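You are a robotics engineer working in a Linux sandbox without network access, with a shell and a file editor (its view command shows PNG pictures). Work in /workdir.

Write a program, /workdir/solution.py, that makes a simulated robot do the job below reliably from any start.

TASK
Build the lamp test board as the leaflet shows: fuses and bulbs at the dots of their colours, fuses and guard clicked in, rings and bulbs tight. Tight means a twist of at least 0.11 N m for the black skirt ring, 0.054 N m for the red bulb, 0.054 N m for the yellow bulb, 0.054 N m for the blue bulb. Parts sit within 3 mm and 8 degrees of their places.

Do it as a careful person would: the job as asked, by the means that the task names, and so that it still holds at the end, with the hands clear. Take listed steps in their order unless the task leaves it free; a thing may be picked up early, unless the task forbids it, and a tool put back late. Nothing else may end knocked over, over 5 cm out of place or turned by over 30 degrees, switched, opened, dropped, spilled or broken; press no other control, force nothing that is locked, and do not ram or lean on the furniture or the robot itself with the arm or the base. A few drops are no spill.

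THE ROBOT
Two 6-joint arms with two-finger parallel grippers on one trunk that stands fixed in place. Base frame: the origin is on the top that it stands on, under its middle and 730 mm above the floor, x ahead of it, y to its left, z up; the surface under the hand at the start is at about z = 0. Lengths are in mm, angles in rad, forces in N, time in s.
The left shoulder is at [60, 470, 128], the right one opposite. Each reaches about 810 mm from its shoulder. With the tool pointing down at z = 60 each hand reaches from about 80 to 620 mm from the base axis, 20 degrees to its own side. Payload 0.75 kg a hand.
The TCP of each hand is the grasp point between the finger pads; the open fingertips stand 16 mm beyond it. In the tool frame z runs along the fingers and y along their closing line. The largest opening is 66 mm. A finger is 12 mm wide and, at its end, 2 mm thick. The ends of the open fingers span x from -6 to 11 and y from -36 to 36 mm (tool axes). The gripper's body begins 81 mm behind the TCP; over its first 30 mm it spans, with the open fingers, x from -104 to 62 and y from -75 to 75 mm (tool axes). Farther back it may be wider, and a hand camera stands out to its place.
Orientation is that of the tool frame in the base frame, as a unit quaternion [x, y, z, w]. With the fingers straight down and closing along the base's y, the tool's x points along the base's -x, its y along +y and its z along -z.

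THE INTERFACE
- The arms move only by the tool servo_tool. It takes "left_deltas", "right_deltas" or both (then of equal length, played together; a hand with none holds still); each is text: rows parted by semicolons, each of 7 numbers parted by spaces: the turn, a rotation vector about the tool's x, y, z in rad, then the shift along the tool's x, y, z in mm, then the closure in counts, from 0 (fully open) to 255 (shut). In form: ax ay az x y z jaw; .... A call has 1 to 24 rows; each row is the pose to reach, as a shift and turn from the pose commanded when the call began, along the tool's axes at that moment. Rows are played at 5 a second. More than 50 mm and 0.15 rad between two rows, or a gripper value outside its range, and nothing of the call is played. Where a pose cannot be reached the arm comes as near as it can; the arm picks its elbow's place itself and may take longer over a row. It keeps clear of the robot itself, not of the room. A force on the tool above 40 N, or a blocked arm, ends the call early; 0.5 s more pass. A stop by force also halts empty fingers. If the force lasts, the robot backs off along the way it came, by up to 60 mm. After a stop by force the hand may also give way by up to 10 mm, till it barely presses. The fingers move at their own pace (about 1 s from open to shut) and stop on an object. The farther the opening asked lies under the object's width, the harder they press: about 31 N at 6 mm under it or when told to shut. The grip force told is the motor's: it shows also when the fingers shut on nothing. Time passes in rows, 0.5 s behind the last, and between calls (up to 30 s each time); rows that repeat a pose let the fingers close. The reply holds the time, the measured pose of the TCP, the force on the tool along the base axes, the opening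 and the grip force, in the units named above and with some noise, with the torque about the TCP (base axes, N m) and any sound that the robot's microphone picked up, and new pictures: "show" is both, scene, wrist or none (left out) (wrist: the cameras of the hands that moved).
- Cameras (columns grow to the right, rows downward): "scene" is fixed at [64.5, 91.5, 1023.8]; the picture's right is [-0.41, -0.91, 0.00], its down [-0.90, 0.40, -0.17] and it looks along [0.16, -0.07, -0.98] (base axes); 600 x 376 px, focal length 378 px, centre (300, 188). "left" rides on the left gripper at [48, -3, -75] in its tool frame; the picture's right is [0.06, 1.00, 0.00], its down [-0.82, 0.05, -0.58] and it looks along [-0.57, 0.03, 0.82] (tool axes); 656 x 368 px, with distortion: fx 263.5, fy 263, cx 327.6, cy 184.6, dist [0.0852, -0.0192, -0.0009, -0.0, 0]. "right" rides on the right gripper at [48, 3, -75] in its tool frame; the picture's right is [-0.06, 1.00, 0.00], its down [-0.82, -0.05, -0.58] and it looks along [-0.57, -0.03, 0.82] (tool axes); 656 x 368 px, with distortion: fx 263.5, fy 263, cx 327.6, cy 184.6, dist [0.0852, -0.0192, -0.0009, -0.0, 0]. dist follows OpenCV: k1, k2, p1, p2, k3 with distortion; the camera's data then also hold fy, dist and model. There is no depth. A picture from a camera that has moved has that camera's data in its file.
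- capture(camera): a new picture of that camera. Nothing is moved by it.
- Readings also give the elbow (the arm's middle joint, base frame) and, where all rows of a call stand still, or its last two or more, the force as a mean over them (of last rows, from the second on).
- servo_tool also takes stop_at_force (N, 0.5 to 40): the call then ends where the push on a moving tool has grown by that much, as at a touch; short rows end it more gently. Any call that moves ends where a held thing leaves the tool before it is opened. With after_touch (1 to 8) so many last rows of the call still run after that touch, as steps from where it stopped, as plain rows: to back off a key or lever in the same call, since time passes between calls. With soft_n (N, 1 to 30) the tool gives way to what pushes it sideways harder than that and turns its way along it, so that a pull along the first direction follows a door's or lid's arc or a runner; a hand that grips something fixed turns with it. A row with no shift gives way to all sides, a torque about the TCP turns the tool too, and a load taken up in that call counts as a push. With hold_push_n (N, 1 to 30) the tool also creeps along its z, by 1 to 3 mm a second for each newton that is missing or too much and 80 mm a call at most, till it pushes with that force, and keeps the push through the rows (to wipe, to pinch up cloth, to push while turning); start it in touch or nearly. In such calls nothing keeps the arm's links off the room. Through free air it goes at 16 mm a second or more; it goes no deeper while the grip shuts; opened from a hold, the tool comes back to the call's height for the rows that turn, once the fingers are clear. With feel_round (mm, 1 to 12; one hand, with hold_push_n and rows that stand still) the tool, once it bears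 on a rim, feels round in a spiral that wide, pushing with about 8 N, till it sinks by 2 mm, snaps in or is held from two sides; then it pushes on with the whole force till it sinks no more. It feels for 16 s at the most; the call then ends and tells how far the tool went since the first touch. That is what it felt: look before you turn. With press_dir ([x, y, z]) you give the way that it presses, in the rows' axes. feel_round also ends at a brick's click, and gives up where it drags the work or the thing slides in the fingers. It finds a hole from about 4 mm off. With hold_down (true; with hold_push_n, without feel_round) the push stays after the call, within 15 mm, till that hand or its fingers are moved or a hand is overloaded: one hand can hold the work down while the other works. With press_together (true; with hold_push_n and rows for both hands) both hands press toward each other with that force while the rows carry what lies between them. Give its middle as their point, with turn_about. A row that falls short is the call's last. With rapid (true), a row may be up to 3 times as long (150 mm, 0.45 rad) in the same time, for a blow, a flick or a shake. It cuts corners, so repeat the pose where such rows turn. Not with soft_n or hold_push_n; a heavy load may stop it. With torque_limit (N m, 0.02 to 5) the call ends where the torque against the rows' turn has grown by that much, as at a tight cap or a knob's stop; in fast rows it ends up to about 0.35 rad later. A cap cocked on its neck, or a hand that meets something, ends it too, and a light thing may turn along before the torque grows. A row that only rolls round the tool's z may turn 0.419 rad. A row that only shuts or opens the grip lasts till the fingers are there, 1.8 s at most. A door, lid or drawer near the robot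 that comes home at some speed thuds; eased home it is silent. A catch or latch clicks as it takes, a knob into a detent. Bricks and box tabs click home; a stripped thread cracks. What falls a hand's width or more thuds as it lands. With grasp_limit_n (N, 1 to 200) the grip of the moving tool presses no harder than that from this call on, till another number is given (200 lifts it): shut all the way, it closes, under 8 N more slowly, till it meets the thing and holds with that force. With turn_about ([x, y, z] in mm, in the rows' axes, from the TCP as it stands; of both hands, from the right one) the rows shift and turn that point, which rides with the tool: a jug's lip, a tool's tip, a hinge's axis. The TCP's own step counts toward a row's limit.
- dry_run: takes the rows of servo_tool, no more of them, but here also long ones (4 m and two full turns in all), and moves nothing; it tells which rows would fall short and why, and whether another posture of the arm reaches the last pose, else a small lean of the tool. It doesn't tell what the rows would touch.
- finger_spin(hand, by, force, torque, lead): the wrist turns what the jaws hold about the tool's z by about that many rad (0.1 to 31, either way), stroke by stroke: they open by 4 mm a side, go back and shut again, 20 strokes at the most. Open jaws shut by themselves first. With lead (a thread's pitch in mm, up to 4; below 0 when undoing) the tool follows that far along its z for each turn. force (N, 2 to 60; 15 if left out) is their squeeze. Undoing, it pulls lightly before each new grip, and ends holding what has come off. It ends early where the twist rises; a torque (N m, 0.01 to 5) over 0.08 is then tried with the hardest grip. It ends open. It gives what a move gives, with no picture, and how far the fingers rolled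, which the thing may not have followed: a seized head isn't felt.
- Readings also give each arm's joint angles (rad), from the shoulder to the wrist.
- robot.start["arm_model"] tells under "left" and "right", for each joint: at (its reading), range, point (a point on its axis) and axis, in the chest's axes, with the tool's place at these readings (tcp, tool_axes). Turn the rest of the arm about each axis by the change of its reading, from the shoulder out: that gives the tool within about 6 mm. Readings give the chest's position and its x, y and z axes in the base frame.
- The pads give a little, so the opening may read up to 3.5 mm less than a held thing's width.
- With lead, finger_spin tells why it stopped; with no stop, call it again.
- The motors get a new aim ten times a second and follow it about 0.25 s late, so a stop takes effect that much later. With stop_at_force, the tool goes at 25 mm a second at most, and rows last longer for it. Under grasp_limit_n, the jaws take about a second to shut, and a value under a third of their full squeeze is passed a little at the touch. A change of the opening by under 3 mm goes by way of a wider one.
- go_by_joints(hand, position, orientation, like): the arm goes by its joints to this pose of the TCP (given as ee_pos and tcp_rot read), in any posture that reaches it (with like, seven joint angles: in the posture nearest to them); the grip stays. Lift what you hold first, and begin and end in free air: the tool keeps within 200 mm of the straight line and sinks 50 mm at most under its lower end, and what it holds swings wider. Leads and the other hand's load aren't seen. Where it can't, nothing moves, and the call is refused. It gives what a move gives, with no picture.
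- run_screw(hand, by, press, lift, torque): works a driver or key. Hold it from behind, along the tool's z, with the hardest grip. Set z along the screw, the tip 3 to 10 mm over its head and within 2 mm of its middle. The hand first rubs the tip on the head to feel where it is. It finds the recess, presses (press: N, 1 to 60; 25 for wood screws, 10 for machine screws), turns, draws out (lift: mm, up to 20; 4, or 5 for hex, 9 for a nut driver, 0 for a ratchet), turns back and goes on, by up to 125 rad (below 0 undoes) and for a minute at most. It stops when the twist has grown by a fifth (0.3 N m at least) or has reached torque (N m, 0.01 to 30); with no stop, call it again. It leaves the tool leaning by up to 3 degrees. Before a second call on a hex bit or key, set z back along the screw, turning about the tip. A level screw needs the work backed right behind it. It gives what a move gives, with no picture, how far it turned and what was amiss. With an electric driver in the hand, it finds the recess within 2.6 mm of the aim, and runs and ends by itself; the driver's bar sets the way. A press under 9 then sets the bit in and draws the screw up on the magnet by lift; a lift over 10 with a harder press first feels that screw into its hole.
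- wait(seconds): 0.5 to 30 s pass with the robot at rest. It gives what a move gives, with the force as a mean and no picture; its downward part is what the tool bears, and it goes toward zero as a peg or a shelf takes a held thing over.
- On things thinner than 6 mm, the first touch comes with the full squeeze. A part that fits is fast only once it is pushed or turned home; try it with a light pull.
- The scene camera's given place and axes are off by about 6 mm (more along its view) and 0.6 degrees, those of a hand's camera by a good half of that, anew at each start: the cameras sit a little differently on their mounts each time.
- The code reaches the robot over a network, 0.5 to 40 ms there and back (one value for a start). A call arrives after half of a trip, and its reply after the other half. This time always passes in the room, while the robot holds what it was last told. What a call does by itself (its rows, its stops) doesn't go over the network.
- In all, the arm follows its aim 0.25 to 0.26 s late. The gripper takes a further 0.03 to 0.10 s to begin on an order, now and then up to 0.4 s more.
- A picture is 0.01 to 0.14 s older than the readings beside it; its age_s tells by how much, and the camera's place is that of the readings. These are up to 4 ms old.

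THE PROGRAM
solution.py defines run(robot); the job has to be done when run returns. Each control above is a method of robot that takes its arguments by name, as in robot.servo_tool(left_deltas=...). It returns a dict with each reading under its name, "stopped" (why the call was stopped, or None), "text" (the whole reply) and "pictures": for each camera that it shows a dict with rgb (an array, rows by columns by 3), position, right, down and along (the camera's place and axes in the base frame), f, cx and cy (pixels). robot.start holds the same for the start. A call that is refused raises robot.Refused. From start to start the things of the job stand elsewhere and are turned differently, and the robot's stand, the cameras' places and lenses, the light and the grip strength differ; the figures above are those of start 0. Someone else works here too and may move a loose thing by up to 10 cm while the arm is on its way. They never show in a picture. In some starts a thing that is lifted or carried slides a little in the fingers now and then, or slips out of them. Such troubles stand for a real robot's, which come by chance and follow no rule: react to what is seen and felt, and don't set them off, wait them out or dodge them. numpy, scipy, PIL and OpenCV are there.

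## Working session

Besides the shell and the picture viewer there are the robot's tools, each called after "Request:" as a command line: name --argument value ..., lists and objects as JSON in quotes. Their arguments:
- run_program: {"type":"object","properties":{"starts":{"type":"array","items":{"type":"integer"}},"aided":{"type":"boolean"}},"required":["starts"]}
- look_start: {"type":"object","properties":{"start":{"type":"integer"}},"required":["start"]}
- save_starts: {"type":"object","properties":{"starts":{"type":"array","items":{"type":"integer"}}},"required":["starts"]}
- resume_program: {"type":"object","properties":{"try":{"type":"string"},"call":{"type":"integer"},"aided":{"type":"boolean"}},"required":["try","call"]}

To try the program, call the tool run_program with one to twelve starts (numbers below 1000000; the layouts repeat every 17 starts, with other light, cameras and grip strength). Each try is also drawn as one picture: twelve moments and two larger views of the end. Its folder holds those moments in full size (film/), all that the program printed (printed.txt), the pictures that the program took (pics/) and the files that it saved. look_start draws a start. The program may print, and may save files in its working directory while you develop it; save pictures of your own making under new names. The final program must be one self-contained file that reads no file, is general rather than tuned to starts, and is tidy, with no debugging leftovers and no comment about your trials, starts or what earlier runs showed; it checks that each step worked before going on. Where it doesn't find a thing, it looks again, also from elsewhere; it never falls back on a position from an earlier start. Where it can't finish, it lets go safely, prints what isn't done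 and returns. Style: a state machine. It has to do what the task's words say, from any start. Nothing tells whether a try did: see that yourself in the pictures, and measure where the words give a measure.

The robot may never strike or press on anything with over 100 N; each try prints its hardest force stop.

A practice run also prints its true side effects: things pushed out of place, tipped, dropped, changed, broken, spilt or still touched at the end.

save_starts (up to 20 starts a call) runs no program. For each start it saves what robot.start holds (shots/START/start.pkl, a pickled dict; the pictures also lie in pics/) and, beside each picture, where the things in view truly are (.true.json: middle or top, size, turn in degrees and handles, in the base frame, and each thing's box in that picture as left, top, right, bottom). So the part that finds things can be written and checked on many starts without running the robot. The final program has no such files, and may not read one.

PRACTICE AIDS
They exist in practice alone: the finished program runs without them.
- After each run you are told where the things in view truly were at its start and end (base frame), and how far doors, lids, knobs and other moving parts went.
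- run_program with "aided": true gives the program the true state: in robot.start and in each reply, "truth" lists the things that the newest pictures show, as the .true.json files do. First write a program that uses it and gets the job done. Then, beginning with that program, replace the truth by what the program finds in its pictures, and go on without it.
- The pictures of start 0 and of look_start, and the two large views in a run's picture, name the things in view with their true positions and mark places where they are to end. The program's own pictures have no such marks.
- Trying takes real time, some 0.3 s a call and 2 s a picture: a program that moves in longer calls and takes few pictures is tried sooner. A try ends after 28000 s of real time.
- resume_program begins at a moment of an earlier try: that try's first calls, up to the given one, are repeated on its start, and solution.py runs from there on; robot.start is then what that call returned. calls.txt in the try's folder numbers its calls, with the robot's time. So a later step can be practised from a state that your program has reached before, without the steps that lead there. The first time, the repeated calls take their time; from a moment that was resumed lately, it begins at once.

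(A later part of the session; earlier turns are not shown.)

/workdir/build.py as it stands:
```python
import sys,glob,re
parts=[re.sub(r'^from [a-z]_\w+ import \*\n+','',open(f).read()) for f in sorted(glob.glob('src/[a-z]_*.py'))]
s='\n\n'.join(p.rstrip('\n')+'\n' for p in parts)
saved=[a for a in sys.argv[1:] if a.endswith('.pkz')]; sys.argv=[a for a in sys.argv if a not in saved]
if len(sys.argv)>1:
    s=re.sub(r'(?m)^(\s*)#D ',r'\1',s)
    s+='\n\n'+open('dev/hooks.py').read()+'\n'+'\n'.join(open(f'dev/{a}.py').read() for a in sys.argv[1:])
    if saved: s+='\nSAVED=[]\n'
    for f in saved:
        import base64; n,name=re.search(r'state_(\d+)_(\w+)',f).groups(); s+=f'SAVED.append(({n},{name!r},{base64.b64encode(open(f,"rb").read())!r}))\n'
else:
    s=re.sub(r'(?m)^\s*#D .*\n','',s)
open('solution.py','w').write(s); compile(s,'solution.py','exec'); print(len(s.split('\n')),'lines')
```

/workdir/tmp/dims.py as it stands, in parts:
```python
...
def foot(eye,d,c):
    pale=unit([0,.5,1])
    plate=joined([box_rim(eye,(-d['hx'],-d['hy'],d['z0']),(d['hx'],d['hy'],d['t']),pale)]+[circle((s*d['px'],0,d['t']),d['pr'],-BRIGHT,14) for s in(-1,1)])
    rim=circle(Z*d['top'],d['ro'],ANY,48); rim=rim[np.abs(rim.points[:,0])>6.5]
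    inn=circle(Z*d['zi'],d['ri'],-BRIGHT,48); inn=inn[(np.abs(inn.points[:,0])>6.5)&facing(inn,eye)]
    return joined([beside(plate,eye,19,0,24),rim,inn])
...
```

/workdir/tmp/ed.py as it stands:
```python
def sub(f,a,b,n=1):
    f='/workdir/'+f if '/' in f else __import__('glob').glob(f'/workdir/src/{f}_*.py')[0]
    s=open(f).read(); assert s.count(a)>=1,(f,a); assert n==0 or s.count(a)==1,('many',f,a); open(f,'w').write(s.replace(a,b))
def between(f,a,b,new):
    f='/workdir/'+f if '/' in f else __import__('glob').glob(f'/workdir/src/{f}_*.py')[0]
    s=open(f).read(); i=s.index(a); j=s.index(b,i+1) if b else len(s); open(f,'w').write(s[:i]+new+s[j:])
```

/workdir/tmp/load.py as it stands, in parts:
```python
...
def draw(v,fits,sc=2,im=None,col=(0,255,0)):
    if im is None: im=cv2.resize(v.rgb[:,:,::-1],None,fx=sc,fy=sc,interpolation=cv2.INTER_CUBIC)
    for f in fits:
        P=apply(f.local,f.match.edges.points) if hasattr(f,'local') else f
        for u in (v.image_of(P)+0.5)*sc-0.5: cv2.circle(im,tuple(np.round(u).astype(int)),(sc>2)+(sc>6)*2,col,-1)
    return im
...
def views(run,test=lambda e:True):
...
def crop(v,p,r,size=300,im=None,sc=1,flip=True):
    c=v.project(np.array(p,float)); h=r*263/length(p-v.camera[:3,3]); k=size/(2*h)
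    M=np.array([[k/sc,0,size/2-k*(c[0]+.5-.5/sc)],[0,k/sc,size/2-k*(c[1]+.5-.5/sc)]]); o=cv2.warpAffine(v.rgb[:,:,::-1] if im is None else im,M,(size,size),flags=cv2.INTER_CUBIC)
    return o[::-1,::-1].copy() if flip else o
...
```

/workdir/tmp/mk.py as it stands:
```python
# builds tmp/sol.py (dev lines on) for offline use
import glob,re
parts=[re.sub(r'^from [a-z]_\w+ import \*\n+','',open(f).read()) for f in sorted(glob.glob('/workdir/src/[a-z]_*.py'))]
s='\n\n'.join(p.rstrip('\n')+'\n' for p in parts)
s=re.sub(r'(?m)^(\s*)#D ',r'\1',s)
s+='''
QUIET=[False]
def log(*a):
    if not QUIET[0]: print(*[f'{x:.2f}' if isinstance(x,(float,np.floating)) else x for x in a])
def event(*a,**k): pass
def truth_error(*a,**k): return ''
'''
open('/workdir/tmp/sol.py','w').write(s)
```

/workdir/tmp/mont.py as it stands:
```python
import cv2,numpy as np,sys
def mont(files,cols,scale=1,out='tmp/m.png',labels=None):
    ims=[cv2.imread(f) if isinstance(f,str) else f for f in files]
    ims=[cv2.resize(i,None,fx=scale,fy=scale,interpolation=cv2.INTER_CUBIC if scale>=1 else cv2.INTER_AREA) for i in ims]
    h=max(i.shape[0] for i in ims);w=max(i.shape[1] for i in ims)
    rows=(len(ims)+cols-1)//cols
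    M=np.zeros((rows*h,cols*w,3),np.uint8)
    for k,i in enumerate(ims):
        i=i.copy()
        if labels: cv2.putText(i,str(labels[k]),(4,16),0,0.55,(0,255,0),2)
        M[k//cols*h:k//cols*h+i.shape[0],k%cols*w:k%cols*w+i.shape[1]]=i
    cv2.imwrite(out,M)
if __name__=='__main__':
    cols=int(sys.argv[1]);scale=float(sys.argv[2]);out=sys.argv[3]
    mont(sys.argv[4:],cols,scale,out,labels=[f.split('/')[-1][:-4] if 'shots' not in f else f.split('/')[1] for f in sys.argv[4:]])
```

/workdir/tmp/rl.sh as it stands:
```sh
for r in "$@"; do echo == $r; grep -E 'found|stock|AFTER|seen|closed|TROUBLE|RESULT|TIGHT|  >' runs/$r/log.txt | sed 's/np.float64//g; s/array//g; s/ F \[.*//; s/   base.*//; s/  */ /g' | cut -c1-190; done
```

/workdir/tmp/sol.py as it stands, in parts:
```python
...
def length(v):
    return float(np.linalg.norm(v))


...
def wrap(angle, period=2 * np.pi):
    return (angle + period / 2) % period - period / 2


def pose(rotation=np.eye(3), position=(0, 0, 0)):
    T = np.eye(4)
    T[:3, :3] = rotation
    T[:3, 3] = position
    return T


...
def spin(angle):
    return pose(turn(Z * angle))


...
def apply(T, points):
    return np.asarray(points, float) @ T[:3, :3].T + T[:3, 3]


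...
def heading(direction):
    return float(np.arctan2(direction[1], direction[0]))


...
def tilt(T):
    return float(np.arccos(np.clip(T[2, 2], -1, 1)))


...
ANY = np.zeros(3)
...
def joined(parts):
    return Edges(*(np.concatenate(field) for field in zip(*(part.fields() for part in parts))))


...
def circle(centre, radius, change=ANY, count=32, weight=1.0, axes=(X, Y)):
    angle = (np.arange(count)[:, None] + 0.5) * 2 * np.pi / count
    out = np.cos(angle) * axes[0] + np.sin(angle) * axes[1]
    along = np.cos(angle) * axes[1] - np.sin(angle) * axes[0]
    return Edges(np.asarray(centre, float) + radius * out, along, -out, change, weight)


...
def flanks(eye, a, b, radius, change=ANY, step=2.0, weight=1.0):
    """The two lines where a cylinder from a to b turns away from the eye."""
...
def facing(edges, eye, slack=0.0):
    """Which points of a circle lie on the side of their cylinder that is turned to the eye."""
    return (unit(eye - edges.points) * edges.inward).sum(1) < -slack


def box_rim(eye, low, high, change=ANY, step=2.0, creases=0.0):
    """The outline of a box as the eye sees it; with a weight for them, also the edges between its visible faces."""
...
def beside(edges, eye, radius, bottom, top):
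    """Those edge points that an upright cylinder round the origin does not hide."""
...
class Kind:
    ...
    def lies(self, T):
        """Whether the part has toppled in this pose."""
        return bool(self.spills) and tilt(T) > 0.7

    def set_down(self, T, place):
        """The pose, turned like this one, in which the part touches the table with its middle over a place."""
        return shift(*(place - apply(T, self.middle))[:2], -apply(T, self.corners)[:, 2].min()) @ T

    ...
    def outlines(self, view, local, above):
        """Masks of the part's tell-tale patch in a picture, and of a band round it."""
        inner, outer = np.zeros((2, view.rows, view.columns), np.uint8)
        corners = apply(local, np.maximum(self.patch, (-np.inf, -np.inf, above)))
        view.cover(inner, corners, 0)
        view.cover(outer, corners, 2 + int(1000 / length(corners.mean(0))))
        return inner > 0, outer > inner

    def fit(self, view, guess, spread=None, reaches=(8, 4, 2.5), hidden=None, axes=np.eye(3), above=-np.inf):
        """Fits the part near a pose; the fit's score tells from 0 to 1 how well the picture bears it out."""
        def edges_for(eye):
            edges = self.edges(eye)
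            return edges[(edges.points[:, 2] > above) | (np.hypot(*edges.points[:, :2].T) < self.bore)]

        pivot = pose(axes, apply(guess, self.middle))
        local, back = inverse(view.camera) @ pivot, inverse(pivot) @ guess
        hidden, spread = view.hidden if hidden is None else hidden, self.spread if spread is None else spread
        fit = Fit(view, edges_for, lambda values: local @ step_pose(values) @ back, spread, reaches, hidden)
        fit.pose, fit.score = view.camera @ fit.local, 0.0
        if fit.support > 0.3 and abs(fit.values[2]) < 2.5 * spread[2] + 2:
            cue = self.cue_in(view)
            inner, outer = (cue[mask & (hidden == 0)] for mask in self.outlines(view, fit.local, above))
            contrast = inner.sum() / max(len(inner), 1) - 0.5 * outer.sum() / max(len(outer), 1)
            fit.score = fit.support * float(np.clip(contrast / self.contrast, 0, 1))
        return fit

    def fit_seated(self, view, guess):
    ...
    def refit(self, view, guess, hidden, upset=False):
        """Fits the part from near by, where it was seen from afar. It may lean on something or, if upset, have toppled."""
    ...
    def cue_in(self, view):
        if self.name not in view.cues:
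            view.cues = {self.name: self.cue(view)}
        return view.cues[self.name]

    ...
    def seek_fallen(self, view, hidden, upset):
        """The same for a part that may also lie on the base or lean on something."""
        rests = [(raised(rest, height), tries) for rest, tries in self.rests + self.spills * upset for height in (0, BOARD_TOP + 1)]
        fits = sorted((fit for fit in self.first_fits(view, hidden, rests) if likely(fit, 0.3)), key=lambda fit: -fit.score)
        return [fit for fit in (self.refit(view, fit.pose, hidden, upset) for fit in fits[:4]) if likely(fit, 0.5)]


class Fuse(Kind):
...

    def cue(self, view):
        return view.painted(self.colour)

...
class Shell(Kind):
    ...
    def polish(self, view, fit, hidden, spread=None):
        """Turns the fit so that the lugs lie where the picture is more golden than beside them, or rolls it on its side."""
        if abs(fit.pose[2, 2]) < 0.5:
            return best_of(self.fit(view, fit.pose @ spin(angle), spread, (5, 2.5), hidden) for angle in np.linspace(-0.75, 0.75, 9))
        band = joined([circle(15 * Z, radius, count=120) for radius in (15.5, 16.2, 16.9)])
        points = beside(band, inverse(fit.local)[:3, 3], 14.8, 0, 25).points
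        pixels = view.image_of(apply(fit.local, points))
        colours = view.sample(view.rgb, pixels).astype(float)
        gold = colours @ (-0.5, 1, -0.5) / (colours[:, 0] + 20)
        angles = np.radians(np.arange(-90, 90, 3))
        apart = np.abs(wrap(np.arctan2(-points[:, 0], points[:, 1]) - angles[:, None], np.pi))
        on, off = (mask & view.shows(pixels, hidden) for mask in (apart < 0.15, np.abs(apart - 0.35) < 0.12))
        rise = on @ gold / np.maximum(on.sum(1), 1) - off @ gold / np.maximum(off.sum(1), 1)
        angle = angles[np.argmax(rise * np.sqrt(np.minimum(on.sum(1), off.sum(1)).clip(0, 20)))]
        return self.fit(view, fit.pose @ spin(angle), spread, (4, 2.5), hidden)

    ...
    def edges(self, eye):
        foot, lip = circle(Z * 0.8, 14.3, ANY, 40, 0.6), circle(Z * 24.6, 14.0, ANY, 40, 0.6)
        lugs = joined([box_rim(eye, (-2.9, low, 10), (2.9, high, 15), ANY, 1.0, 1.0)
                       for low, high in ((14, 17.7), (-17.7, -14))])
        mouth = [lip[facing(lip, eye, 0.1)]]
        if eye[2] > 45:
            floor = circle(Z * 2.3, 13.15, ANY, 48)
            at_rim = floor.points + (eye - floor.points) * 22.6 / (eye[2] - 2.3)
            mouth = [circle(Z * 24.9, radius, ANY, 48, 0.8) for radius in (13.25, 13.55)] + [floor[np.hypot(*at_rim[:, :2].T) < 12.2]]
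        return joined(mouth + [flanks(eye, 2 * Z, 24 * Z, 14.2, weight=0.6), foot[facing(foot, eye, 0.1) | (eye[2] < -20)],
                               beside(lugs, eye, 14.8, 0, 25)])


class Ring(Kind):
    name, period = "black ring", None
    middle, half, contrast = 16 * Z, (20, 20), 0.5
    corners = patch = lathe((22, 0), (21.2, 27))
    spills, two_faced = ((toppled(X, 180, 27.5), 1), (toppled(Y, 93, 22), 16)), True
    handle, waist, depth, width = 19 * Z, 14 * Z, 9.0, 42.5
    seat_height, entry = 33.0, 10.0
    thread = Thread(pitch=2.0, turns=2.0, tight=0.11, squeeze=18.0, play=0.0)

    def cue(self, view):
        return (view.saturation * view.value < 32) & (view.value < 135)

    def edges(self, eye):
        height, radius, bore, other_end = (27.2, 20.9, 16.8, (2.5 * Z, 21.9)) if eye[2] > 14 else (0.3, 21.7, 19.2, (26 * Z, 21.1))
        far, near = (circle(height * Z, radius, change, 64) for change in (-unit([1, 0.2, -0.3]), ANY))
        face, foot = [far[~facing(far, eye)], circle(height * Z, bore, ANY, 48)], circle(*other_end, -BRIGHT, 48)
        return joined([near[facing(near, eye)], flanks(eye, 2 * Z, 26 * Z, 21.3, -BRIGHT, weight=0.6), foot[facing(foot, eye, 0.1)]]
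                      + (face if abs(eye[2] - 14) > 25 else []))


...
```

```bash
cd /workdir/tmp && cat > e66.py <<'EOF'
from ed import *
sub('g',"""            cue = self.cue_in(view)
            inner, outer = (cue[mask & (hidden == 0)] for mask in self.outlines(view, fit.local, above))
            contrast = inner.sum() / max(len(inner), 1) - 0.5 * outer.sum() / max(len(outer), 1)
            fit.score = fit.support * float(np.clip(contrast / self.contrast, 0, 1))
        return fit
""","""            masks = [mask & (hidden == 0) for mask in self.outlines(view, fit.local, above)]
            fit.score = fit.support * self.likeness(view, fit.pose, masks)
        return fit

    def standing_out(self, cue, masks):
        inner, outer = (cue[mask].sum() / max(mask.sum(), 1) for mask in masks)
        return float(np.clip((inner - 0.5 * outer) / self.contrast, 0, 1))

    def likeness(self, view, T, masks):
        \"\"\"How well the colours in the part's patch and round it suit the part in this pose, from 0 to 1.\"\"\"
        return self.standing_out(self.cue_in(view), masks)
""")
sub('g',"""    def cue(self, view):
        golden =""","""    def likeness(self, view, T, masks):
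        \"\"\"On its head it may mirror a lamp. On its side it has a bright streak, which pale wood has not.\"\"\"
        if tilt(T) > 2.5:
            return self.standing_out(self.cue_in(view) | view.glare, masks)
        sheen = 1.0
        if self.lies(T) and masks[0].any():
            usual, bright = np.percentile(cv2.blur(view.rgb[..., 1], (3, 3))[masks[0]], (50, 92))
            sheen = min((bright - usual) / (0.27 * usual + 1), 1)
        return sheen * super().likeness(view, T, masks)

    def cue(self, view):
        golden =""")
between('g',"        foot, lip = circle(Z * 0.8","class Ring",'''        foot, lip = circle(Z * 0.8, 14.3, ANY, 40, 0.6), circle(Z * 24.6, 14.0, ANY, 40, 0.6)
        lugs = joined([box_rim(eye, (-2.9, low, 10), (2.9, high, 15), ANY, 1.0, 1.0)
                       for low, high in ((14, 17.7), (-17.7, -14))])
        if eye[2] > 45:
            floor = circle(Z * 2.3, 13.15, ANY, 48)
            at_rim = floor.points + (eye - floor.points) * 22.6 / (eye[2] - 2.3)
            ends = [circle(Z * 24.9, radius, ANY, 48, 0.8) for radius in (13.25, 13.55)] + [floor[np.hypot(*at_rim[:, :2].T) < 12.2]]
        else:
            ends = [lip[facing(lip, eye, 0.1)]] + [circle(0 * Z, 13.5, ANY, 64, 0.8)] * bool(eye[2] < -20)
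        return joined(ends + [flanks(eye, 2 * Z, 24 * Z, 14.2, weight=0.6), foot[facing(foot, eye, 0.1)], beside(lugs, eye, 14.8, 0, 25)])


''')
sub('g',"band = joined([circle(15 * Z, radius","band = joined([circle(self.waist + np.copysign(2.5, fit.pose[2, 2]) * Z, radius")
EOF
python3 e66.py; cd ..; cat > tmp/hd.py <<'EOF'
from load import *
k=Shell(); ims=[]
for run,ps in (('036_start129',(71,72,73,74,75)),('036_start130',(65,66,102,103)),('033_start112',(10,))):
    for v in views('runs/'+run,lambda e:e['pic'] in ps):
        t=[t for t in v.e['truth'] if 'shell' in t['name'] and t['tilt']>170]
        if not t: continue
        t=t[0]; g=k.set_down(spin(np.radians(t['yaw']))@k.spills[0][0],np.array(t['centre'])+[-2,-2,0]); f=k.refit(v,g,v.hidden,True); f0=k.fit(v,g)
        ff=k.seek_fallen(v,v.hidden,True)
        print(run,v.e['pic'],f'first {f0.score:.2f} refit {f.score:.2f} sup {f.support:.2f} tilt {np.degrees(tilt(f.pose)):.0f}',(apply(f.pose,k.waist)-t['centre']).round(),round(wrap(np.degrees(heading(f.pose[:3,0]))-t['yaw'],180)),'| seek',[(round(x.score,2),round(np.degrees(tilt(x.pose))),round(length(apply(x.pose,k.waist)-t['centre']))) for x in ff])
        ims.append(crop(v,t['centre'],30,240,draw(v,[f],4),4))
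while len(ims)%5: ims.append(ims[0]*0)
cv2.imwrite('tmp/a.png',np.vstack([np.hstack(ims[i:i+5]) for i in range(0,len(ims),5)]))
EOF
python3 tmp/hd.py
```

```text
036_start129 71 first 0.89 refit 0.90 sup 0.90 tilt 180 [-2. -3. -1.] -2 | seek [(0.89, 180, 3), (0.89, 180, 3), (0.89, 180, 3), (0.89, 180, 3)]
036_start129 72 first 0.65 refit 0.66 sup 0.66 tilt 180 [-2. -4. -1.] -1 | seek [(0.65, 180, 4), (0.65, 180, 4), (0.65, 180, 4), (0.65, 180, 4)]
036_start129 73 first 0.50 refit 0.48 sup 0.79 tilt 180 [-2. -3. -2.] -5 | seek []
036_start129 74 first 0.73 refit 0.88 sup 0.88 tilt 170 [-0. -0. -4.] -1 | seek [(0.88, 170, 4), (0.73, 180, 3), (0.63, 180, 305), (0.67, 180, 332)]
036_start129 75 first 0.18 refit 0.18 sup 0.74 tilt 180 [-2. -3.  0.] 0 | seek [(0.79, 0, 219), (0.81, 0, 220), (0.79, 0, 219), (0.79, 0, 219)]
036_start130 65 first 0.79 refit 0.80 sup 0.80 tilt 180 [-4.  2. -0.] 6 | seek [(0.55, 0, 141), (0.56, 0, 140), (0.52, 90, 249)]
036_start130 66 first 0.88 refit 0.86 sup 0.86 tilt 180 [-3.  2.  1.] 0 | seek [(0.78, 1, 253), (0.79, 0, 347), (0.79, 90, 228), (0.79, 4, 237)]
036_start130 102 first 0.83 refit 0.86 sup 0.86 tilt 180 [-2.  1. -1.] 8 | seek [(0.86, 180, 3), (0.86, 180, 3), (0.76, 0, 295), (0.72, 90, 294)]
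036_start130 103 first 0.71 refit 0.91 sup 0.91 tilt 173 [-4.  2. -1.] 2 | seek [(0.92, 173, 5), (0.53, 90, 149)]
033_start112 10 first 0.83 refit 0.83 sup 0.83 tilt 180 [-2. -2. -1.] -2 | seek [(0.85, 179, 3), (0.83, 180, 3), (0.83, 180, 3), (0.83, 180, 3)]
```

View /workdir/tmp/a.png

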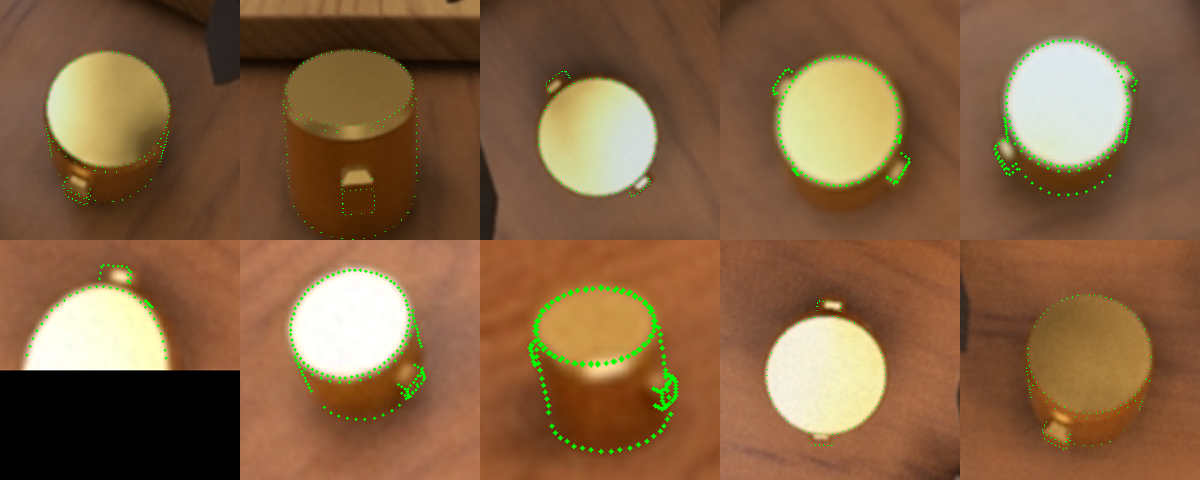

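```bash
cd /workdir/tmp && python3 -c "
from ed import *
sub('g','self.cue_in(view) | view.glare, masks','self.cue_in(view) | (view.value > 200), masks')" && cd .. && python3 tmp/hd.py | cut -c1-100 && python3 build.py common t12 runs/036_start129/state_339_recover.pkz runs/036_start130/state_364_recover.pkz runs/028_start105/state_527_recover.pkz runs/028_start113/state_352_recover.pkz runs/028_start104/state_380_recover.pkz
```

```text
036_start129 71 first 0.89 refit 0.90 sup 0.90 tilt 180 [-2. -3. -1.] -2 | seek [(0.89, 180, 3), (0.
036_start129 72 first 0.65 refit 0.66 sup 0.66 tilt 180 [-2. -4. -1.] -1 | seek [(0.65, 180, 4), (0.
036_start129 73 first 0.83 refit 0.79 sup 0.79 tilt 180 [-2. -3. -2.] -5 | seek [(0.82, 180, 4)]
036_start129 74 first 0.73 refit 0.88 sup 0.88 tilt 170 [-0. -0. -4.] -1 | seek [(0.88, 170, 4), (0.
036_start129 75 first 0.73 refit 0.88 sup 0.88 tilt 166 [-5. -1. -3.] -1 | seek [(0.8, 0, 220), (0.7
036_start130 65 first 0.79 refit 0.80 sup 0.80 tilt 180 [-4.  2. -0.] 6 | seek [(0.55, 0, 141), (0.5
036_start130 66 first 0.88 refit 0.86 sup 0.86 tilt 180 [-3.  2.  1.] 0 | seek [(0.78, 1, 253), (0.7
036_start130 102 first 0.83 refit 0.86 sup 0.86 tilt 180 [-2.  1. -1.] 8 | seek [(0.86, 180, 3), (0.
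036_start130 103 first 0.71 refit 0.91 sup 0.91 tilt 173 [-4.  2. -1.] 2 | seek [(0.92, 173, 5), (0.
033_start112 10 first 0.83 refit 0.83 sup 0.83 tilt 180 [-2. -2. -1.] -2 | seek [(0.85, 179, 3), (0.
2658 lines
```

Request:
resume_program --try "036_start129" --call 339 --aided true

```text
start 129: the program ran to its end; ended at 644 s after 88 calls; force stops 0; side effects: none; picture: runs/037_start129/film.png
truly, at the start (base frame, mm): wooden lamp base middle [289.0, -15.0, 17.0], turned -90.0 degrees; cream holder foot middle [432.0, 267.0, 12.0], turned 18.0 degrees; brass lamp shell middle [170.0, -99.0, 13.0], turned -125.0 degrees; cream holder foot middle [315.0, 196.0, 12.0], turned -44.0 degrees; brass lamp shell middle [470.0, -261.0, 13.0], turned 56.0 degrees; cream holder foot middle [252.0, 315.0, 12.0], turned -117.0 degrees; brass lamp shell middle [489.0, 104.0, 13.0], turned 116.0 degrees; black skirt ring middle [88.0, -211.0, 14.0], turned -116.0 degrees; red bulb middle [421.0, 65.0, 41.0], turned -92.0 degrees; red fuse middle [416.0, -201.0, 14.0], turned -92.0 degrees; black skirt ring middle [288.0, -279.0, 14.0], turned -62.0 degrees; yellow bulb middle [419.0, 5.0, 41.0], turned -92.0 degrees; yellow fuse middle [419.0, -102.0, 14.0], turned -92.0 degrees; black skirt ring middle [395.0, -301.0, 14.0], turned 0.0 degrees; blue bulb middle [423.0, 125.0, 41.0], turned -92.0 degrees; blue fuse middle [417.0, -151.0, 14.0], turned -92.0 degrees
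truly, at the end (base frame, mm): wooden lamp base middle [290.0, -15.0, 17.0], turned -90.0 degrees; cream holder foot middle [314.0, -15.0, 31.0], turned -90.0 degrees; brass lamp shell middle [170.0, -99.0, 13.0], turned -125.0 degrees; cream holder foot middle [314.0, -109.0, 31.0], turned -90.0 degrees; brass lamp shell middle [314.0, -109.0, 40.0], turned 88.0 degrees; cream holder foot middle [315.0, 80.0, 31.0], turned -90.0 degrees; brass lamp shell middle [489.0, 104.0, 13.0], turned 116.0 degrees; black skirt ring middle [88.0, -211.0, 14.0], turned -116.0 degrees; red bulb middle [421.0, 65.0, 41.0], turned -92.0 degrees; red fuse middle [248.0, 36.0, 31.0], turned -90.0 degrees; black skirt ring middle [288.0, -279.0, 14.0], turned -62.0 degrees; yellow bulb middle [419.0, 5.0, 41.0], turned -92.0 degrees; yellow fuse middle [248.0, -15.0, 31.0], turned -90.0 degrees; black skirt ring middle [395.0, -301.0, 14.0], turned 0.0 degrees; blue bulb middle [423.0, 125.0, 41.0], turned -92.0 degrees; blue fuse middle [248.0, -64.0, 31.0], turned -90.0 degrees
cut off
```

Request:
resume_program --try "036_start130" --call 364 --aided true

```text
start 130: the program ran to its end; ended at 649 s after 85 calls; force stops 0; side effects: none; picture: runs/038_start130/film.png
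truly, at the start (base frame, mm): wooden lamp base middle [248.0, -1.0, 17.0], turned -89.0 degrees; cream holder foot middle [397.0, 356.0, 12.0], turned 151.0 degrees; brass lamp shell middle [122.0, -49.0, 13.0], turned 68.0 degrees; cream holder foot middle [262.0, 262.0, 12.0], turned 87.0 degrees; brass lamp shell middle [461.0, -261.0, 13.0], turned -43.0 degrees; cream holder foot middle [207.0, 396.0, 12.0], turned 55.0 degrees; brass lamp shell middle [358.0, -266.0, 13.0], turned -115.0 degrees; black skirt ring middle [31.0, -97.0, 14.0], turned -95.0 degrees; red bulb middle [385.0, 171.0, 41.0], turned -104.0 degrees; red fuse middle [362.0, -118.0, 14.0], turned -87.0 degrees; black skirt ring middle [268.0, -232.0, 14.0], turned 114.0 degrees; yellow bulb middle [370.0, 113.0, 41.0], turned -104.0 degrees; yellow fuse middle [420.0, -42.0, 5.0], turned 107.0 degrees; black skirt ring middle [438.0, -193.0, 14.0], turned -88.0 degrees; blue bulb middle [409.0, 270.0, 37.0], turned 93.0 degrees; blue fuse middle [360.0, -68.0, 14.0], turned -87.0 degrees
truly, at the end (base frame, mm): wooden lamp base middle [248.0, -1.0, 17.0], turned -89.0 degrees; cream holder foot middle [272.0, 0.0, 31.0], turned 92.0 degrees; brass lamp shell middle [122.0, -49.0, 13.0], turned 68.0 degrees; cream holder foot middle [275.0, -95.0, 31.0], turned 91.0 degrees; brass lamp shell middle [270.0, 94.0, 40.0], turned 91.0 degrees; cream holder foot middle [270.0, 94.0, 31.0], turned 91.0 degrees; brass lamp shell middle [275.0, -94.0, 40.0], turned -90.0 degrees; black skirt ring middle [31.0, -97.0, 14.0], turned -95.0 degrees; red bulb middle [385.0, 171.0, 41.0], turned -104.0 degrees; red fuse middle [205.0, 48.0, 31.0], turned -89.0 degrees; black skirt ring middle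 [268.0, -232.0, 14.0], turned 114.0 degrees; yellow bulb middle [370.0, 113.0, 41.0], turned -104.0 degrees; yellow fuse middle [206.0, -1.0, 31.0], turned 91.0 degrees; black skirt ring middle [438.0, -193.0, 14.0], turned -88.0 degrees; blue bulb middle [409.0, 270.0, 37.0], turned 93.0 degrees; blue fuse middle [207.0, -51.0, 31.0], turned -89.0 degrees
cut off
```

Request:
resume_program --try "028_start105" --call 527 --aided true

```text
start 105: the program ran to its end; ended at 1002 s after 170 calls; force stops 0; side effects: none; picture: runs/039_start105/film.png
truly, at the start (base frame, mm): wooden lamp base middle [292.0, 89.0, 17.0], turned -93.0 degrees; cream holder foot middle [231.0, 358.0, 12.0], turned 122.0 degrees; brass lamp shell middle [161.0, 16.0, 13.0], turned 13.0 degrees; cream holder foot middle [157.0, 222.0, 12.0], turned 171.0 degrees; brass lamp shell middle [163.0, -73.0, 13.0], turned -178.0 degrees; cream holder foot middle [428.0, 374.0, 12.0], turned -62.0 degrees; brass lamp shell middle [350.0, -197.0, 13.0], turned 49.0 degrees; black skirt ring middle [265.0, -133.0, 14.0], turned 14.0 degrees; red bulb middle [461.0, 194.0, 41.0], turned -80.0 degrees; red fuse middle [424.0, -63.0, 14.0], turned -82.0 degrees; black skirt ring middle [345.0, -131.0, 14.0], turned -89.0 degrees; yellow bulb middle [472.0, 135.0, 41.0], turned -80.0 degrees; yellow fuse middle [410.0, 36.0, 14.0], turned -82.0 degrees; black skirt ring middle [416.0, -140.0, 14.0], turned -83.0 degrees; blue bulb middle [451.0, 253.0, 41.0], turned -80.0 degrees; blue fuse middle [417.0, -13.0, 14.0], turned -82.0 degrees
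truly, at the end (base frame, mm): wooden lamp base middle [292.0, 88.0, 17.0], turned -93.0 degrees; cream holder foot middle [317.0, 86.0, 31.0], turned 87.0 degrees; brass lamp shell middle [322.0, 181.0, 40.0], turned 85.0 degrees; cream holder foot middle [311.0, -9.0, 31.0], turned -95.0 degrees; brass lamp shell middle [317.0, 86.0, 40.0], turned -93.0 degrees; cream holder foot middle [322.0, 181.0, 31.0], turned -95.0 degrees; brass lamp shell middle [311.0, -9.0, 40.0], turned 85.0 degrees; black skirt ring middle [271.0, -125.0, 14.0], turned 17.0 degrees; red bulb middle [461.0, 194.0, 41.0], turned -80.0 degrees; red fuse middle [253.0, 140.0, 31.0], turned -93.0 degrees; black skirt ring middle [322.0, 181.0, 43.0], turned -120.0 degrees; yellow bulb middle [472.0, 135.0, 41.0], turned -80.0 degrees; yellow fuse middle [251.0, 90.0, 31.0], turned -93.0 degrees; black skirt ring middle [311.0, -9.0, 43.0], turned -65.0 degrees; blue bulb middle [451.0, 253.0, 41.0], turned -80.0 degrees; blue fuse middle [248.0, 41.0, 31.0], turned -93.0 degrees
cut off
```

```bash
cd /workdir && sh tmp/rl.sh 037_start129 038_start130 039_start105 | grep -v ' found ' | cut -c1-160
```

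```text
== 037_start129
[346 p2 528s] stock brass shell 0.69 (-3,-5,-1;-1) 90.43
[346 p2 528s] AFTER search [ 506.8 -254.1 14.2 -100.7 -58.3 112.6] [([170.0, -99.0, 13.0], 0), ([498.0, -253.0, 15.0], 90), ([489.0, 104.0, 13.0], 0)]
[351 p3 542s] seen 0.78 1.00 [ 0. 0.4 25.9 179.8 0.2 -0.5] (-4,-5,-1;-2) 89.24
[357 p3 550s] closed [ 0.44 -0.74 -0.91] w 28.20 21.00
[369 p4 565s] AFTER release [ 304. -216. 0. 0. -0. -175.7] [([170.0, -99.0, 13.0], 0), ([309.0, -207.0, 13.0], 180), ([489.0, 104.0, 13.0], 0)]
[373 p5 571s] seen 0.88 1.00 [ 3.8 4.9 24.6 -179.9 1.3 -0.1] (-2,-4,-1;-2) 179.89
[377 p6 576s] seen 0.70 1.00 [ 0.3 0.4 -0.2 -0. -0.2 -0.6] (-1,-4,-1;-1) 179.87
[381 p6 581s] closed [ 2.05 -0.62 -0.7 ] w 28.20 21.00
[395 p7 599s] AFTER release [ 317.3 -207.2 17.7 82.1 -44.1 -43.9] [([170.0, -99.0, 13.0], 0), ([334.0, -193.0, 13.0], 0), ([489.0, 104.0, 13.0], 0)]
[399 p8 603s] seen 0.09 1.00 [ -0.4 -0.9 19.9 -167.3 65.8 -1.3] (2,-4,4;-62) 89.94
[401 p9 606s] stock brass shell 0.75 (-2,-3,1;0) 0.26
[401 p9 606s] AFTER search [ 332.2 -196.1 1.7 -0.2 -0.2 124.1] [([170.0, -99.0, 13.0], 0), ([334.0, -193.0, 13.0], 0), ([489.0, 104.0, 13.0], 0)]
[405 p10 617s] seen 0.76 1.00 [ 0.3 -0.8 0.1 0.1 -0.1 -179.2] (-2,-4,1;1) 0.27
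[409 p10 622s] closed [ 1.32 0.43 -0.56] w 28.00 20.60
[427 p12 644s] RESULT brass shell at the blue dot 0.89 [-0.88 -0.03 0.63] [-0.5 0.14 0. ]
== 038_start130
[371 p2 544s] stock brass shell 0.73 (-3,2,1;2) 179.90
[371 p2 544s] AFTER search [ 390.5 -263.9 26.5 -108.2 -143.7 -0.1] [([122.0, -49.0, 13.0], 0), ([393.0, -266.0, 13.0], 180), ([275.0, -94.0, 40.0], 0)]
[376 p3 556s] seen 0.90 1.00 [ 0.2 -0. 2.1 6.4 -3. 3.6] (-4,1,-1;-1) 172.98
[394 p3 574s] closed [0.58 0.9 3.46] w 28.00 33.20
[410 p4 596s] AFTER release [132.2 32.5 17.7 14.6 120. 119.8] [([122.0, -49.0, 13.0], 0), ([135.0, 0.0, 13.0], 0), ([275.0, -94.0, 40.0], 0)]
[417 p5 609s] seen 0.65 1.00 [ 5.3 -3. -24.1 49.2 -59.5 -67.9] (-1,11,2;-87) 90.01
[421 p6 614s] seen 0.94 1.00 [ -8.4 -15.9 9.4 -67.5 -71.8 -71.7] (-4,3,-2;-0) 0.11
[425 p7 619s] seen 0.86 1.00 [-0.6 -0.1 0.2 0.6 -0.1 0.4] (-3,3,-1;0) 0.57
[429 p7 624s] closed [-0.38 -0.8 -1.03] w 28.00 33.70
[449 p9 649s] RESULT brass shell at the red dot 0.94 [0.61 0.04 0.29] [-0.21 0.37 -0. ]
== 039_start105
[537 p3 761s] stock black ring 0.70 (-2,2,1;0) 87.13
[537 p3 761s] AFTER search [ 217.7 -110. 22.8 79.6 58.3 -83.7] [([265.0, -135.0, 14.0], 0), ([216.0, -125.0, 22.0], 94), ([311.0, -8.0, 43.0], 0)]
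[542 p4 771s] seen 0.83 1.00 [ -0.2 1.5 29. 178. 0.2 1.5] (-2,-0,2;0) 93.83
[552 p4 781s] closed [ 2.85 4.56 11.45] w 59.90 0.10
[552 p4 781s] TROUBLE the fingers missed the black ring
[558 p5 792s] seen 0.85 1.00 [-1.7 -0.1 -0.1 0.2 -0.2 -0. ] (-2,1,3;0) 85.99
[564 p5 799s] closed [-1. 0.08 -1.45] w 41.60 33.10
[574 p6 816s] AFTER release [136. 72. 0. 0. 0. 104.4] [([271.0, -125.0, 14.0], 0), ([137.0, 70.0, 14.0], 180), ([311.0, -8.0, 43.0], 0)]
[581 p7 828s] seen 0.71 1.00 [ 0.3 -1.2 27.8 -112.5 -136.1 -3.3] (-1,2,0;0) 175.96
[587 p8 842s] seen 0.79 0.95 [ 1. 0.4 1.1 -4.4 -0.6 -66.4] (-2,0,-1;0) 179.50
[591 p8 847s] closed [ 0.16 -1.07 0.15] w 42.90 32.60
[605 p9 866s] AFTER release [168.7 121.9 24.2 -89.6 -71.9 -94.1] [([271.0, -125.0, 14.0], 0), ([174.0, 126.0, 22.0], 94), ([311.0, -8.0, 43.0], 0)]
[613 p10 885s] seen 0.89 1.00 [-1.7 0.6 -6.4 0.2 1. -0. ] (-1,2,0;0) 95.33
[617 p10 890s] closed [-1.03 1.92 -3.43] w 42.70 32.90
[632 p11 910s] AFTER release [264. 296. 0. 0. -0. -42.] [([271.0, -125.0, 14.0], 0), ([268.0, 294.0, 14.0], 0), ([311.0, -8.0, 43.0], 0)]
[636 p12 914s] seen 0.91 1.00 [ 0.4 -0.2 -0.4 -0.1 0.2 -6.8] (-4,2,-1;0) 0.25
[640 p12 919s] closed [-1.18 -1.27 -0.95] w 41.60 33.20
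[657 p14 938s] RESULT black ring at the red dot 0.80 [ 0.2 -0.03 -0.67] [-0.53 -0.09 0.01]
[688 p15 993s] > servo_tool stopped in row 12 (left hand): the torque grew by the amount asked; the commanded pose is now the measured one
[690 p15 996s] > servo_tool stopped in row 4 (left hand): the torque grew by the amount asked; the commanded pose is now the measured one
[697 p16 1002s] TIGHT black ring at the red dot 1261 0.71 [ 0.55 0.15 -1.26]
```

```bash
cd /workdir; rm -rf keep/src_039; cp -r src keep/src_039; cat src/e_board.py; cat tmp/mv.py; python3 tmp/mv.py '02[1458]*' '036*' 2>&1 | cut -c1-220 | head -70
```

```text
from d_fingers import *

# ---------------------------------------------------------------- the wooden base

# The base's axes: x from the red dot to the blue one, y from the fuses to the lamps, z up from the table.
COLOURS = ("red", "yellow", "blue")
BOARD_HALF, BOARD_TOP = (150.0, 65.0), 18.0
BLOCK_HALF, BLOCK_TOP = (73.6, 9.9), 22.7
LAMP_STEP, LAMP_Y, DOT_Y = 95.0, 24.0, -8.0
FUSE_STEP, FUSE_Y = 50.0, -42.0
BOARD_COLOUR = np.array([200.0, 141.0, 82.5])  # as a camera with no cast shows it
ON_WOOD = {"red": unit([0.1, -1, -0.3]), "yellow": unit([0.3, 0.8, -0.6]), "blue": unit([-0.8, 0, 0.8])}
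ON_BLACK = {"red": X, "yellow": unit([1, 0.8, 0]), "blue": unit([0, 0.4, 1])}


def lamp_dot(index):
    return np.array([(index - 1) * LAMP_STEP, DOT_Y, BOARD_TOP + 0.1])


def fuse_dot(index):
    return np.array([(index - 1) * FUSE_STEP, FUSE_Y, BLOCK_TOP + 0.1])


BOARD_EDGES = joined([rectangle([0, -0.3, BOARD_TOP], 149.05, 64.35, unit([0.5, 1, 0]), 4.0, 0.4)]
                     + [circle(lamp_dot(i), 5.94, ON_WOOD[colour], 24) for i, colour in enumerate(COLOURS)])
FUSE_DOT_EDGES = joined([circle(fuse_dot(i), 4.06, ON_BLACK[colour], 16) for i, colour in enumerate(COLOURS)])
BLOCK_EDGES = rectangle([0, FUSE_Y, BLOCK_TOP], *BLOCK_HALF, -BRIGHT, 3.0, 0.7)


def board_edges(eye):
    far_side = ((eye - BLOCK_EDGES.points) * BLOCK_EDGES.inward).sum(1) > -8
    return joined([BOARD_EDGES, FUSE_DOT_EDGES, BLOCK_EDGES[far_side]])


def fit_board(view, board, spread, reaches, hidden=None, pivot=(0, 0, BOARD_TOP)):
    """Fits the base near this pose; the values are a step about the pivot, in the base's axes."""
    local, back = inverse(view.camera) @ board @ shift(*pivot), inverse(shift(*pivot))
    return Fit(view, board_edges, lambda values: local @ step_pose(values) @ back, spread, reaches, hidden)


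def find_board(view, hidden_for=lambda board: None):
    """Searches a picture for the base by pairs of its dots; gives the best fit or None."""
    dots = [(i, view.on_level(blob.centre, BOARD_TOP + 2))
            for i, colour in enumerate(COLOURS) for blob in view.blobs(view.painted(colour))
            if blob.oval > 0.93 and 5 < blob.size_at(BOARD_TOP) < 17]
    best = None
    for (i, first), (j, second) in itertools.combinations(dots, 2):
        for dot in (lamp_dot, fuse_dot):
            if i == j or not 0.78 < length(second - first) / length(dot(j) - dot(i)) < 1.25:
                continue
            middle, eye = (first + second) / 2, view.camera[:3, 3]
            middle = eye + (middle - eye) * length(dot(j) - dot(i)) / length(second - first)
            pivot = (dot(i) + dot(j)) / 2
            board = shift(*middle) @ spin(heading(second - first)) @ shift(*-pivot)
            fit = fit_board(view, board, [8, 8, 15, 0.08, 0.08, 0.05], (12, 8, 4, 2.5), hidden_for(board), pivot)
            if fit.support > 0.65 and fit.share > 0.3 and (best is None or fit.support > best.support):
                best = fit
            if best is not None and best.support > 0.85:
                return best
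    return best


def colour_gains(views, board):
    """By how much to scale one camera's red, green and blue for the bare base to show in its own colour."""
    top = apply(board, np.array([(x, y, BOARD_TOP) for x in range(-140, 141, 5) for y in range(-25, 60, 5)]))
    gains = [np.ones(3)]
    for view in views:
        pixels = view.project(top)
        shown = view.shows(pixels)
        if shown.mean() > 0.5:
            gains.append(np.clip(BOARD_COLOUR / (np.median(view.sample(view.rgb, pixels[shown]), 0) + 0.1), 0.6, 1.6))
    gains = np.array(gains)
    return np.median(gains / gains[:, 1:2], 0) * np.median(gains[:, 1]) ** 0.7


class Sighting:
    """The base as one hand's camera saw it, with the arm's motor angles."""

    SPREAD = np.array([20, 20, 20, 0.1, 0.1, 0.1])
    UNMODELLED = np.array([0.3, 0.3, 0.3, 0.002, 0.002, 0.002])

    def __init__(self, arm, view, fit):
        fit = Fit(view, board_edges, lambda values, local=fit.local: local @ step_pose(values), self.SPREAD, (2.5,))
        self.arm, self.q, self.local = arm, view.q, fit.local
        self.weight = np.linalg.cholesky(np.linalg.inv(fit.covariance + np.diag(self.UNMODELLED ** 2))).T


def calibrate(arms, sightings, finger_fits):
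    """Sets the joints' zero offsets and the cameras' mounts so that all sightings agree; gives the base's pose."""
    last = sightings[-1]
    guess = last.arm.camera_at(last.q) @ last.local
    finger_weights = [np.linalg.cholesky(np.linalg.inv(fit.covariance)).T for fit in finger_fits]

    def adopt(values):
        for arm, own in zip(arms, values[3:].reshape(2, 12)):
            arm.offsets, arm.mount = own[:6], arm.told_mount @ step_pose(own[6:])
        return shift(*values[:2], 0) @ spin(values[2])

    def misses(values):
        board, found = adopt(values), []
        for own, fit, weight in zip(values[3:].reshape(2, 12), finger_fits, finger_weights):
            found += [own[:6] / 0.04, weight @ (own[6:] - fit.values)]
        for seen in sightings:
            found.append(seen.weight @ pose_step(inverse(seen.arm.camera_at(seen.q) @ seen.local) @ board))
        return np.concatenate(found)

    start = np.concatenate([[*guess[:2, 3], heading(guess[:3, 0])]]
                           + [np.r_[arm.offsets, fit.values] for arm, fit in zip(arms, finger_fits)])
    start = least_squares(misses, start, x_scale="jac", max_nfev=8).x
    result = least_squares(misses, start, x_scale="jac", loss="cauchy", f_scale=3.0, max_nfev=12)
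    #D log('calibration', len(sightings), np.sqrt(np.mean(result.fun ** 2)), np.abs(result.fun).max(), result.x[:3], *[np.r_[o[:6] * 1000, o[6:9], o[9:] * 1000].round(1) for o in result.x[3:].reshape(2, 12)])
    return adopt(result.x)
# mv.py run-glob : things whose truth changed while not being the planned part
import sys,glob,pickle,re,numpy as np
for d in sorted(glob.glob('runs/'+sys.argv[1])):
    E=pickle.load(open(d+'/events.pkl','rb')); last={}
    plans=[(int(m[1]),m[2]) for m in (re.match(r'\[(\d+) .*PLAN (\w+ \w+)',l) for l in open(d+'/log.txt')) if m]
    out=[]
    for e in E:
        for t in e.get('truth') or []:
            n=t['name']
            if n.split()[-1] in('foot','shell','ring'): continue
            c=np.array(t['centre'])
            if n in last:
                c0,n0,t0=last[n]
                cur=[p for k,p in plans if k<=n0][-1:]+[p for k,p in plans if n0<k<=e['n']]
                if np.linalg.norm(c-c0)>4 and not any(p==n or p.split()[0]==n.split()[-1] for p in cur): out.append(f"{n} {n0}-{e['n']} {(c-c0).round().astype(int)} t{t0}>{t['tilt']} ({cur[-1] if cur else ''})")
            last[n]=(c,e['n'],t['tilt'])
    print(d[5:],'; '.join(out))
print(sorted(last))
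021_start51 
021_start55 
021_start58 wooden lamp base 52-69 [101 -41   0] t0>0 (blue fuse)
021_start60 
021_start61 
021_start62 
021_start63 
021_start64 
021_start65 wooden lamp base 57-61 [-29  -8   0] t0>0 (yellow fuse); wooden lamp base 137-151 [-1 -4  0] t0>0 (red fuse); yellow fuse 137-151 [-2 -4  0] t7>7 (red fuse)
021_start66 
021_start67 wooden lamp base 295-311 [2 4 0] t0>0 (brass shell); blue fuse 295-311 [3 3 0] t7>7 (brass shell)
024_start68 blue fuse 62-72 [-19   2   0] t0>0 (yellow fuse); wooden lamp base 89-96 [-3 -3  0] t0>0 (blue fuse); fuse rest 62-134 [-19   1   0] t0>0 (red fuse)
024_start69 
024_start70 
024_start71 
024_start72 
024_start73 
024_start74 
024_start76 
024_start77 
024_start80 
024_start82 
025_start102 blue fuse 62-74 [-19   0   0] t0>0 (yellow fuse)
025_start39 
025_start65 
025_start75 wooden lamp base 52-69 [ 99 -41   0] t0>0 (); wooden lamp base 69-87 [11  6  0] t0>0 (yellow fuse); red fuse 115-125 [-2 -6  0] t0>0 (yellow fuse); blue fuse 115-125 [-3 -4  0] t0>0 (yellow fuse)
025_start78 
025_start79 
025_start81 
025_start83 
025_start84 
025_start85 blue fuse 62-72 [-19   2   0] t0>26 (yellow fuse)
025_start97 
028_start103 
028_start104 wooden lamp base 62-74 [-91  38   0] t0>0 (blue fuse)
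028_start105 
028_start106 
028_start107 
028_start108 
028_start110 
028_start111 
028_start112 white outlet module 16-55 [-150  -60    0] t0>0 (); white outlet module 55-118 [150  60   0] t0>0 (red fuse); white outlet module 311-358 [-150  -60    0] t0>0 (brass shell); white outlet module 379-382 [150
028_start113 
['blue bulb', 'blue fuse', 'bulb stand', 'clear fuse guard', 'fuse rest', 'grey dimmer module', 'red bulb', 'red fuse', 'wooden lamp base', 'yellow bulb', 'yellow fuse']
```

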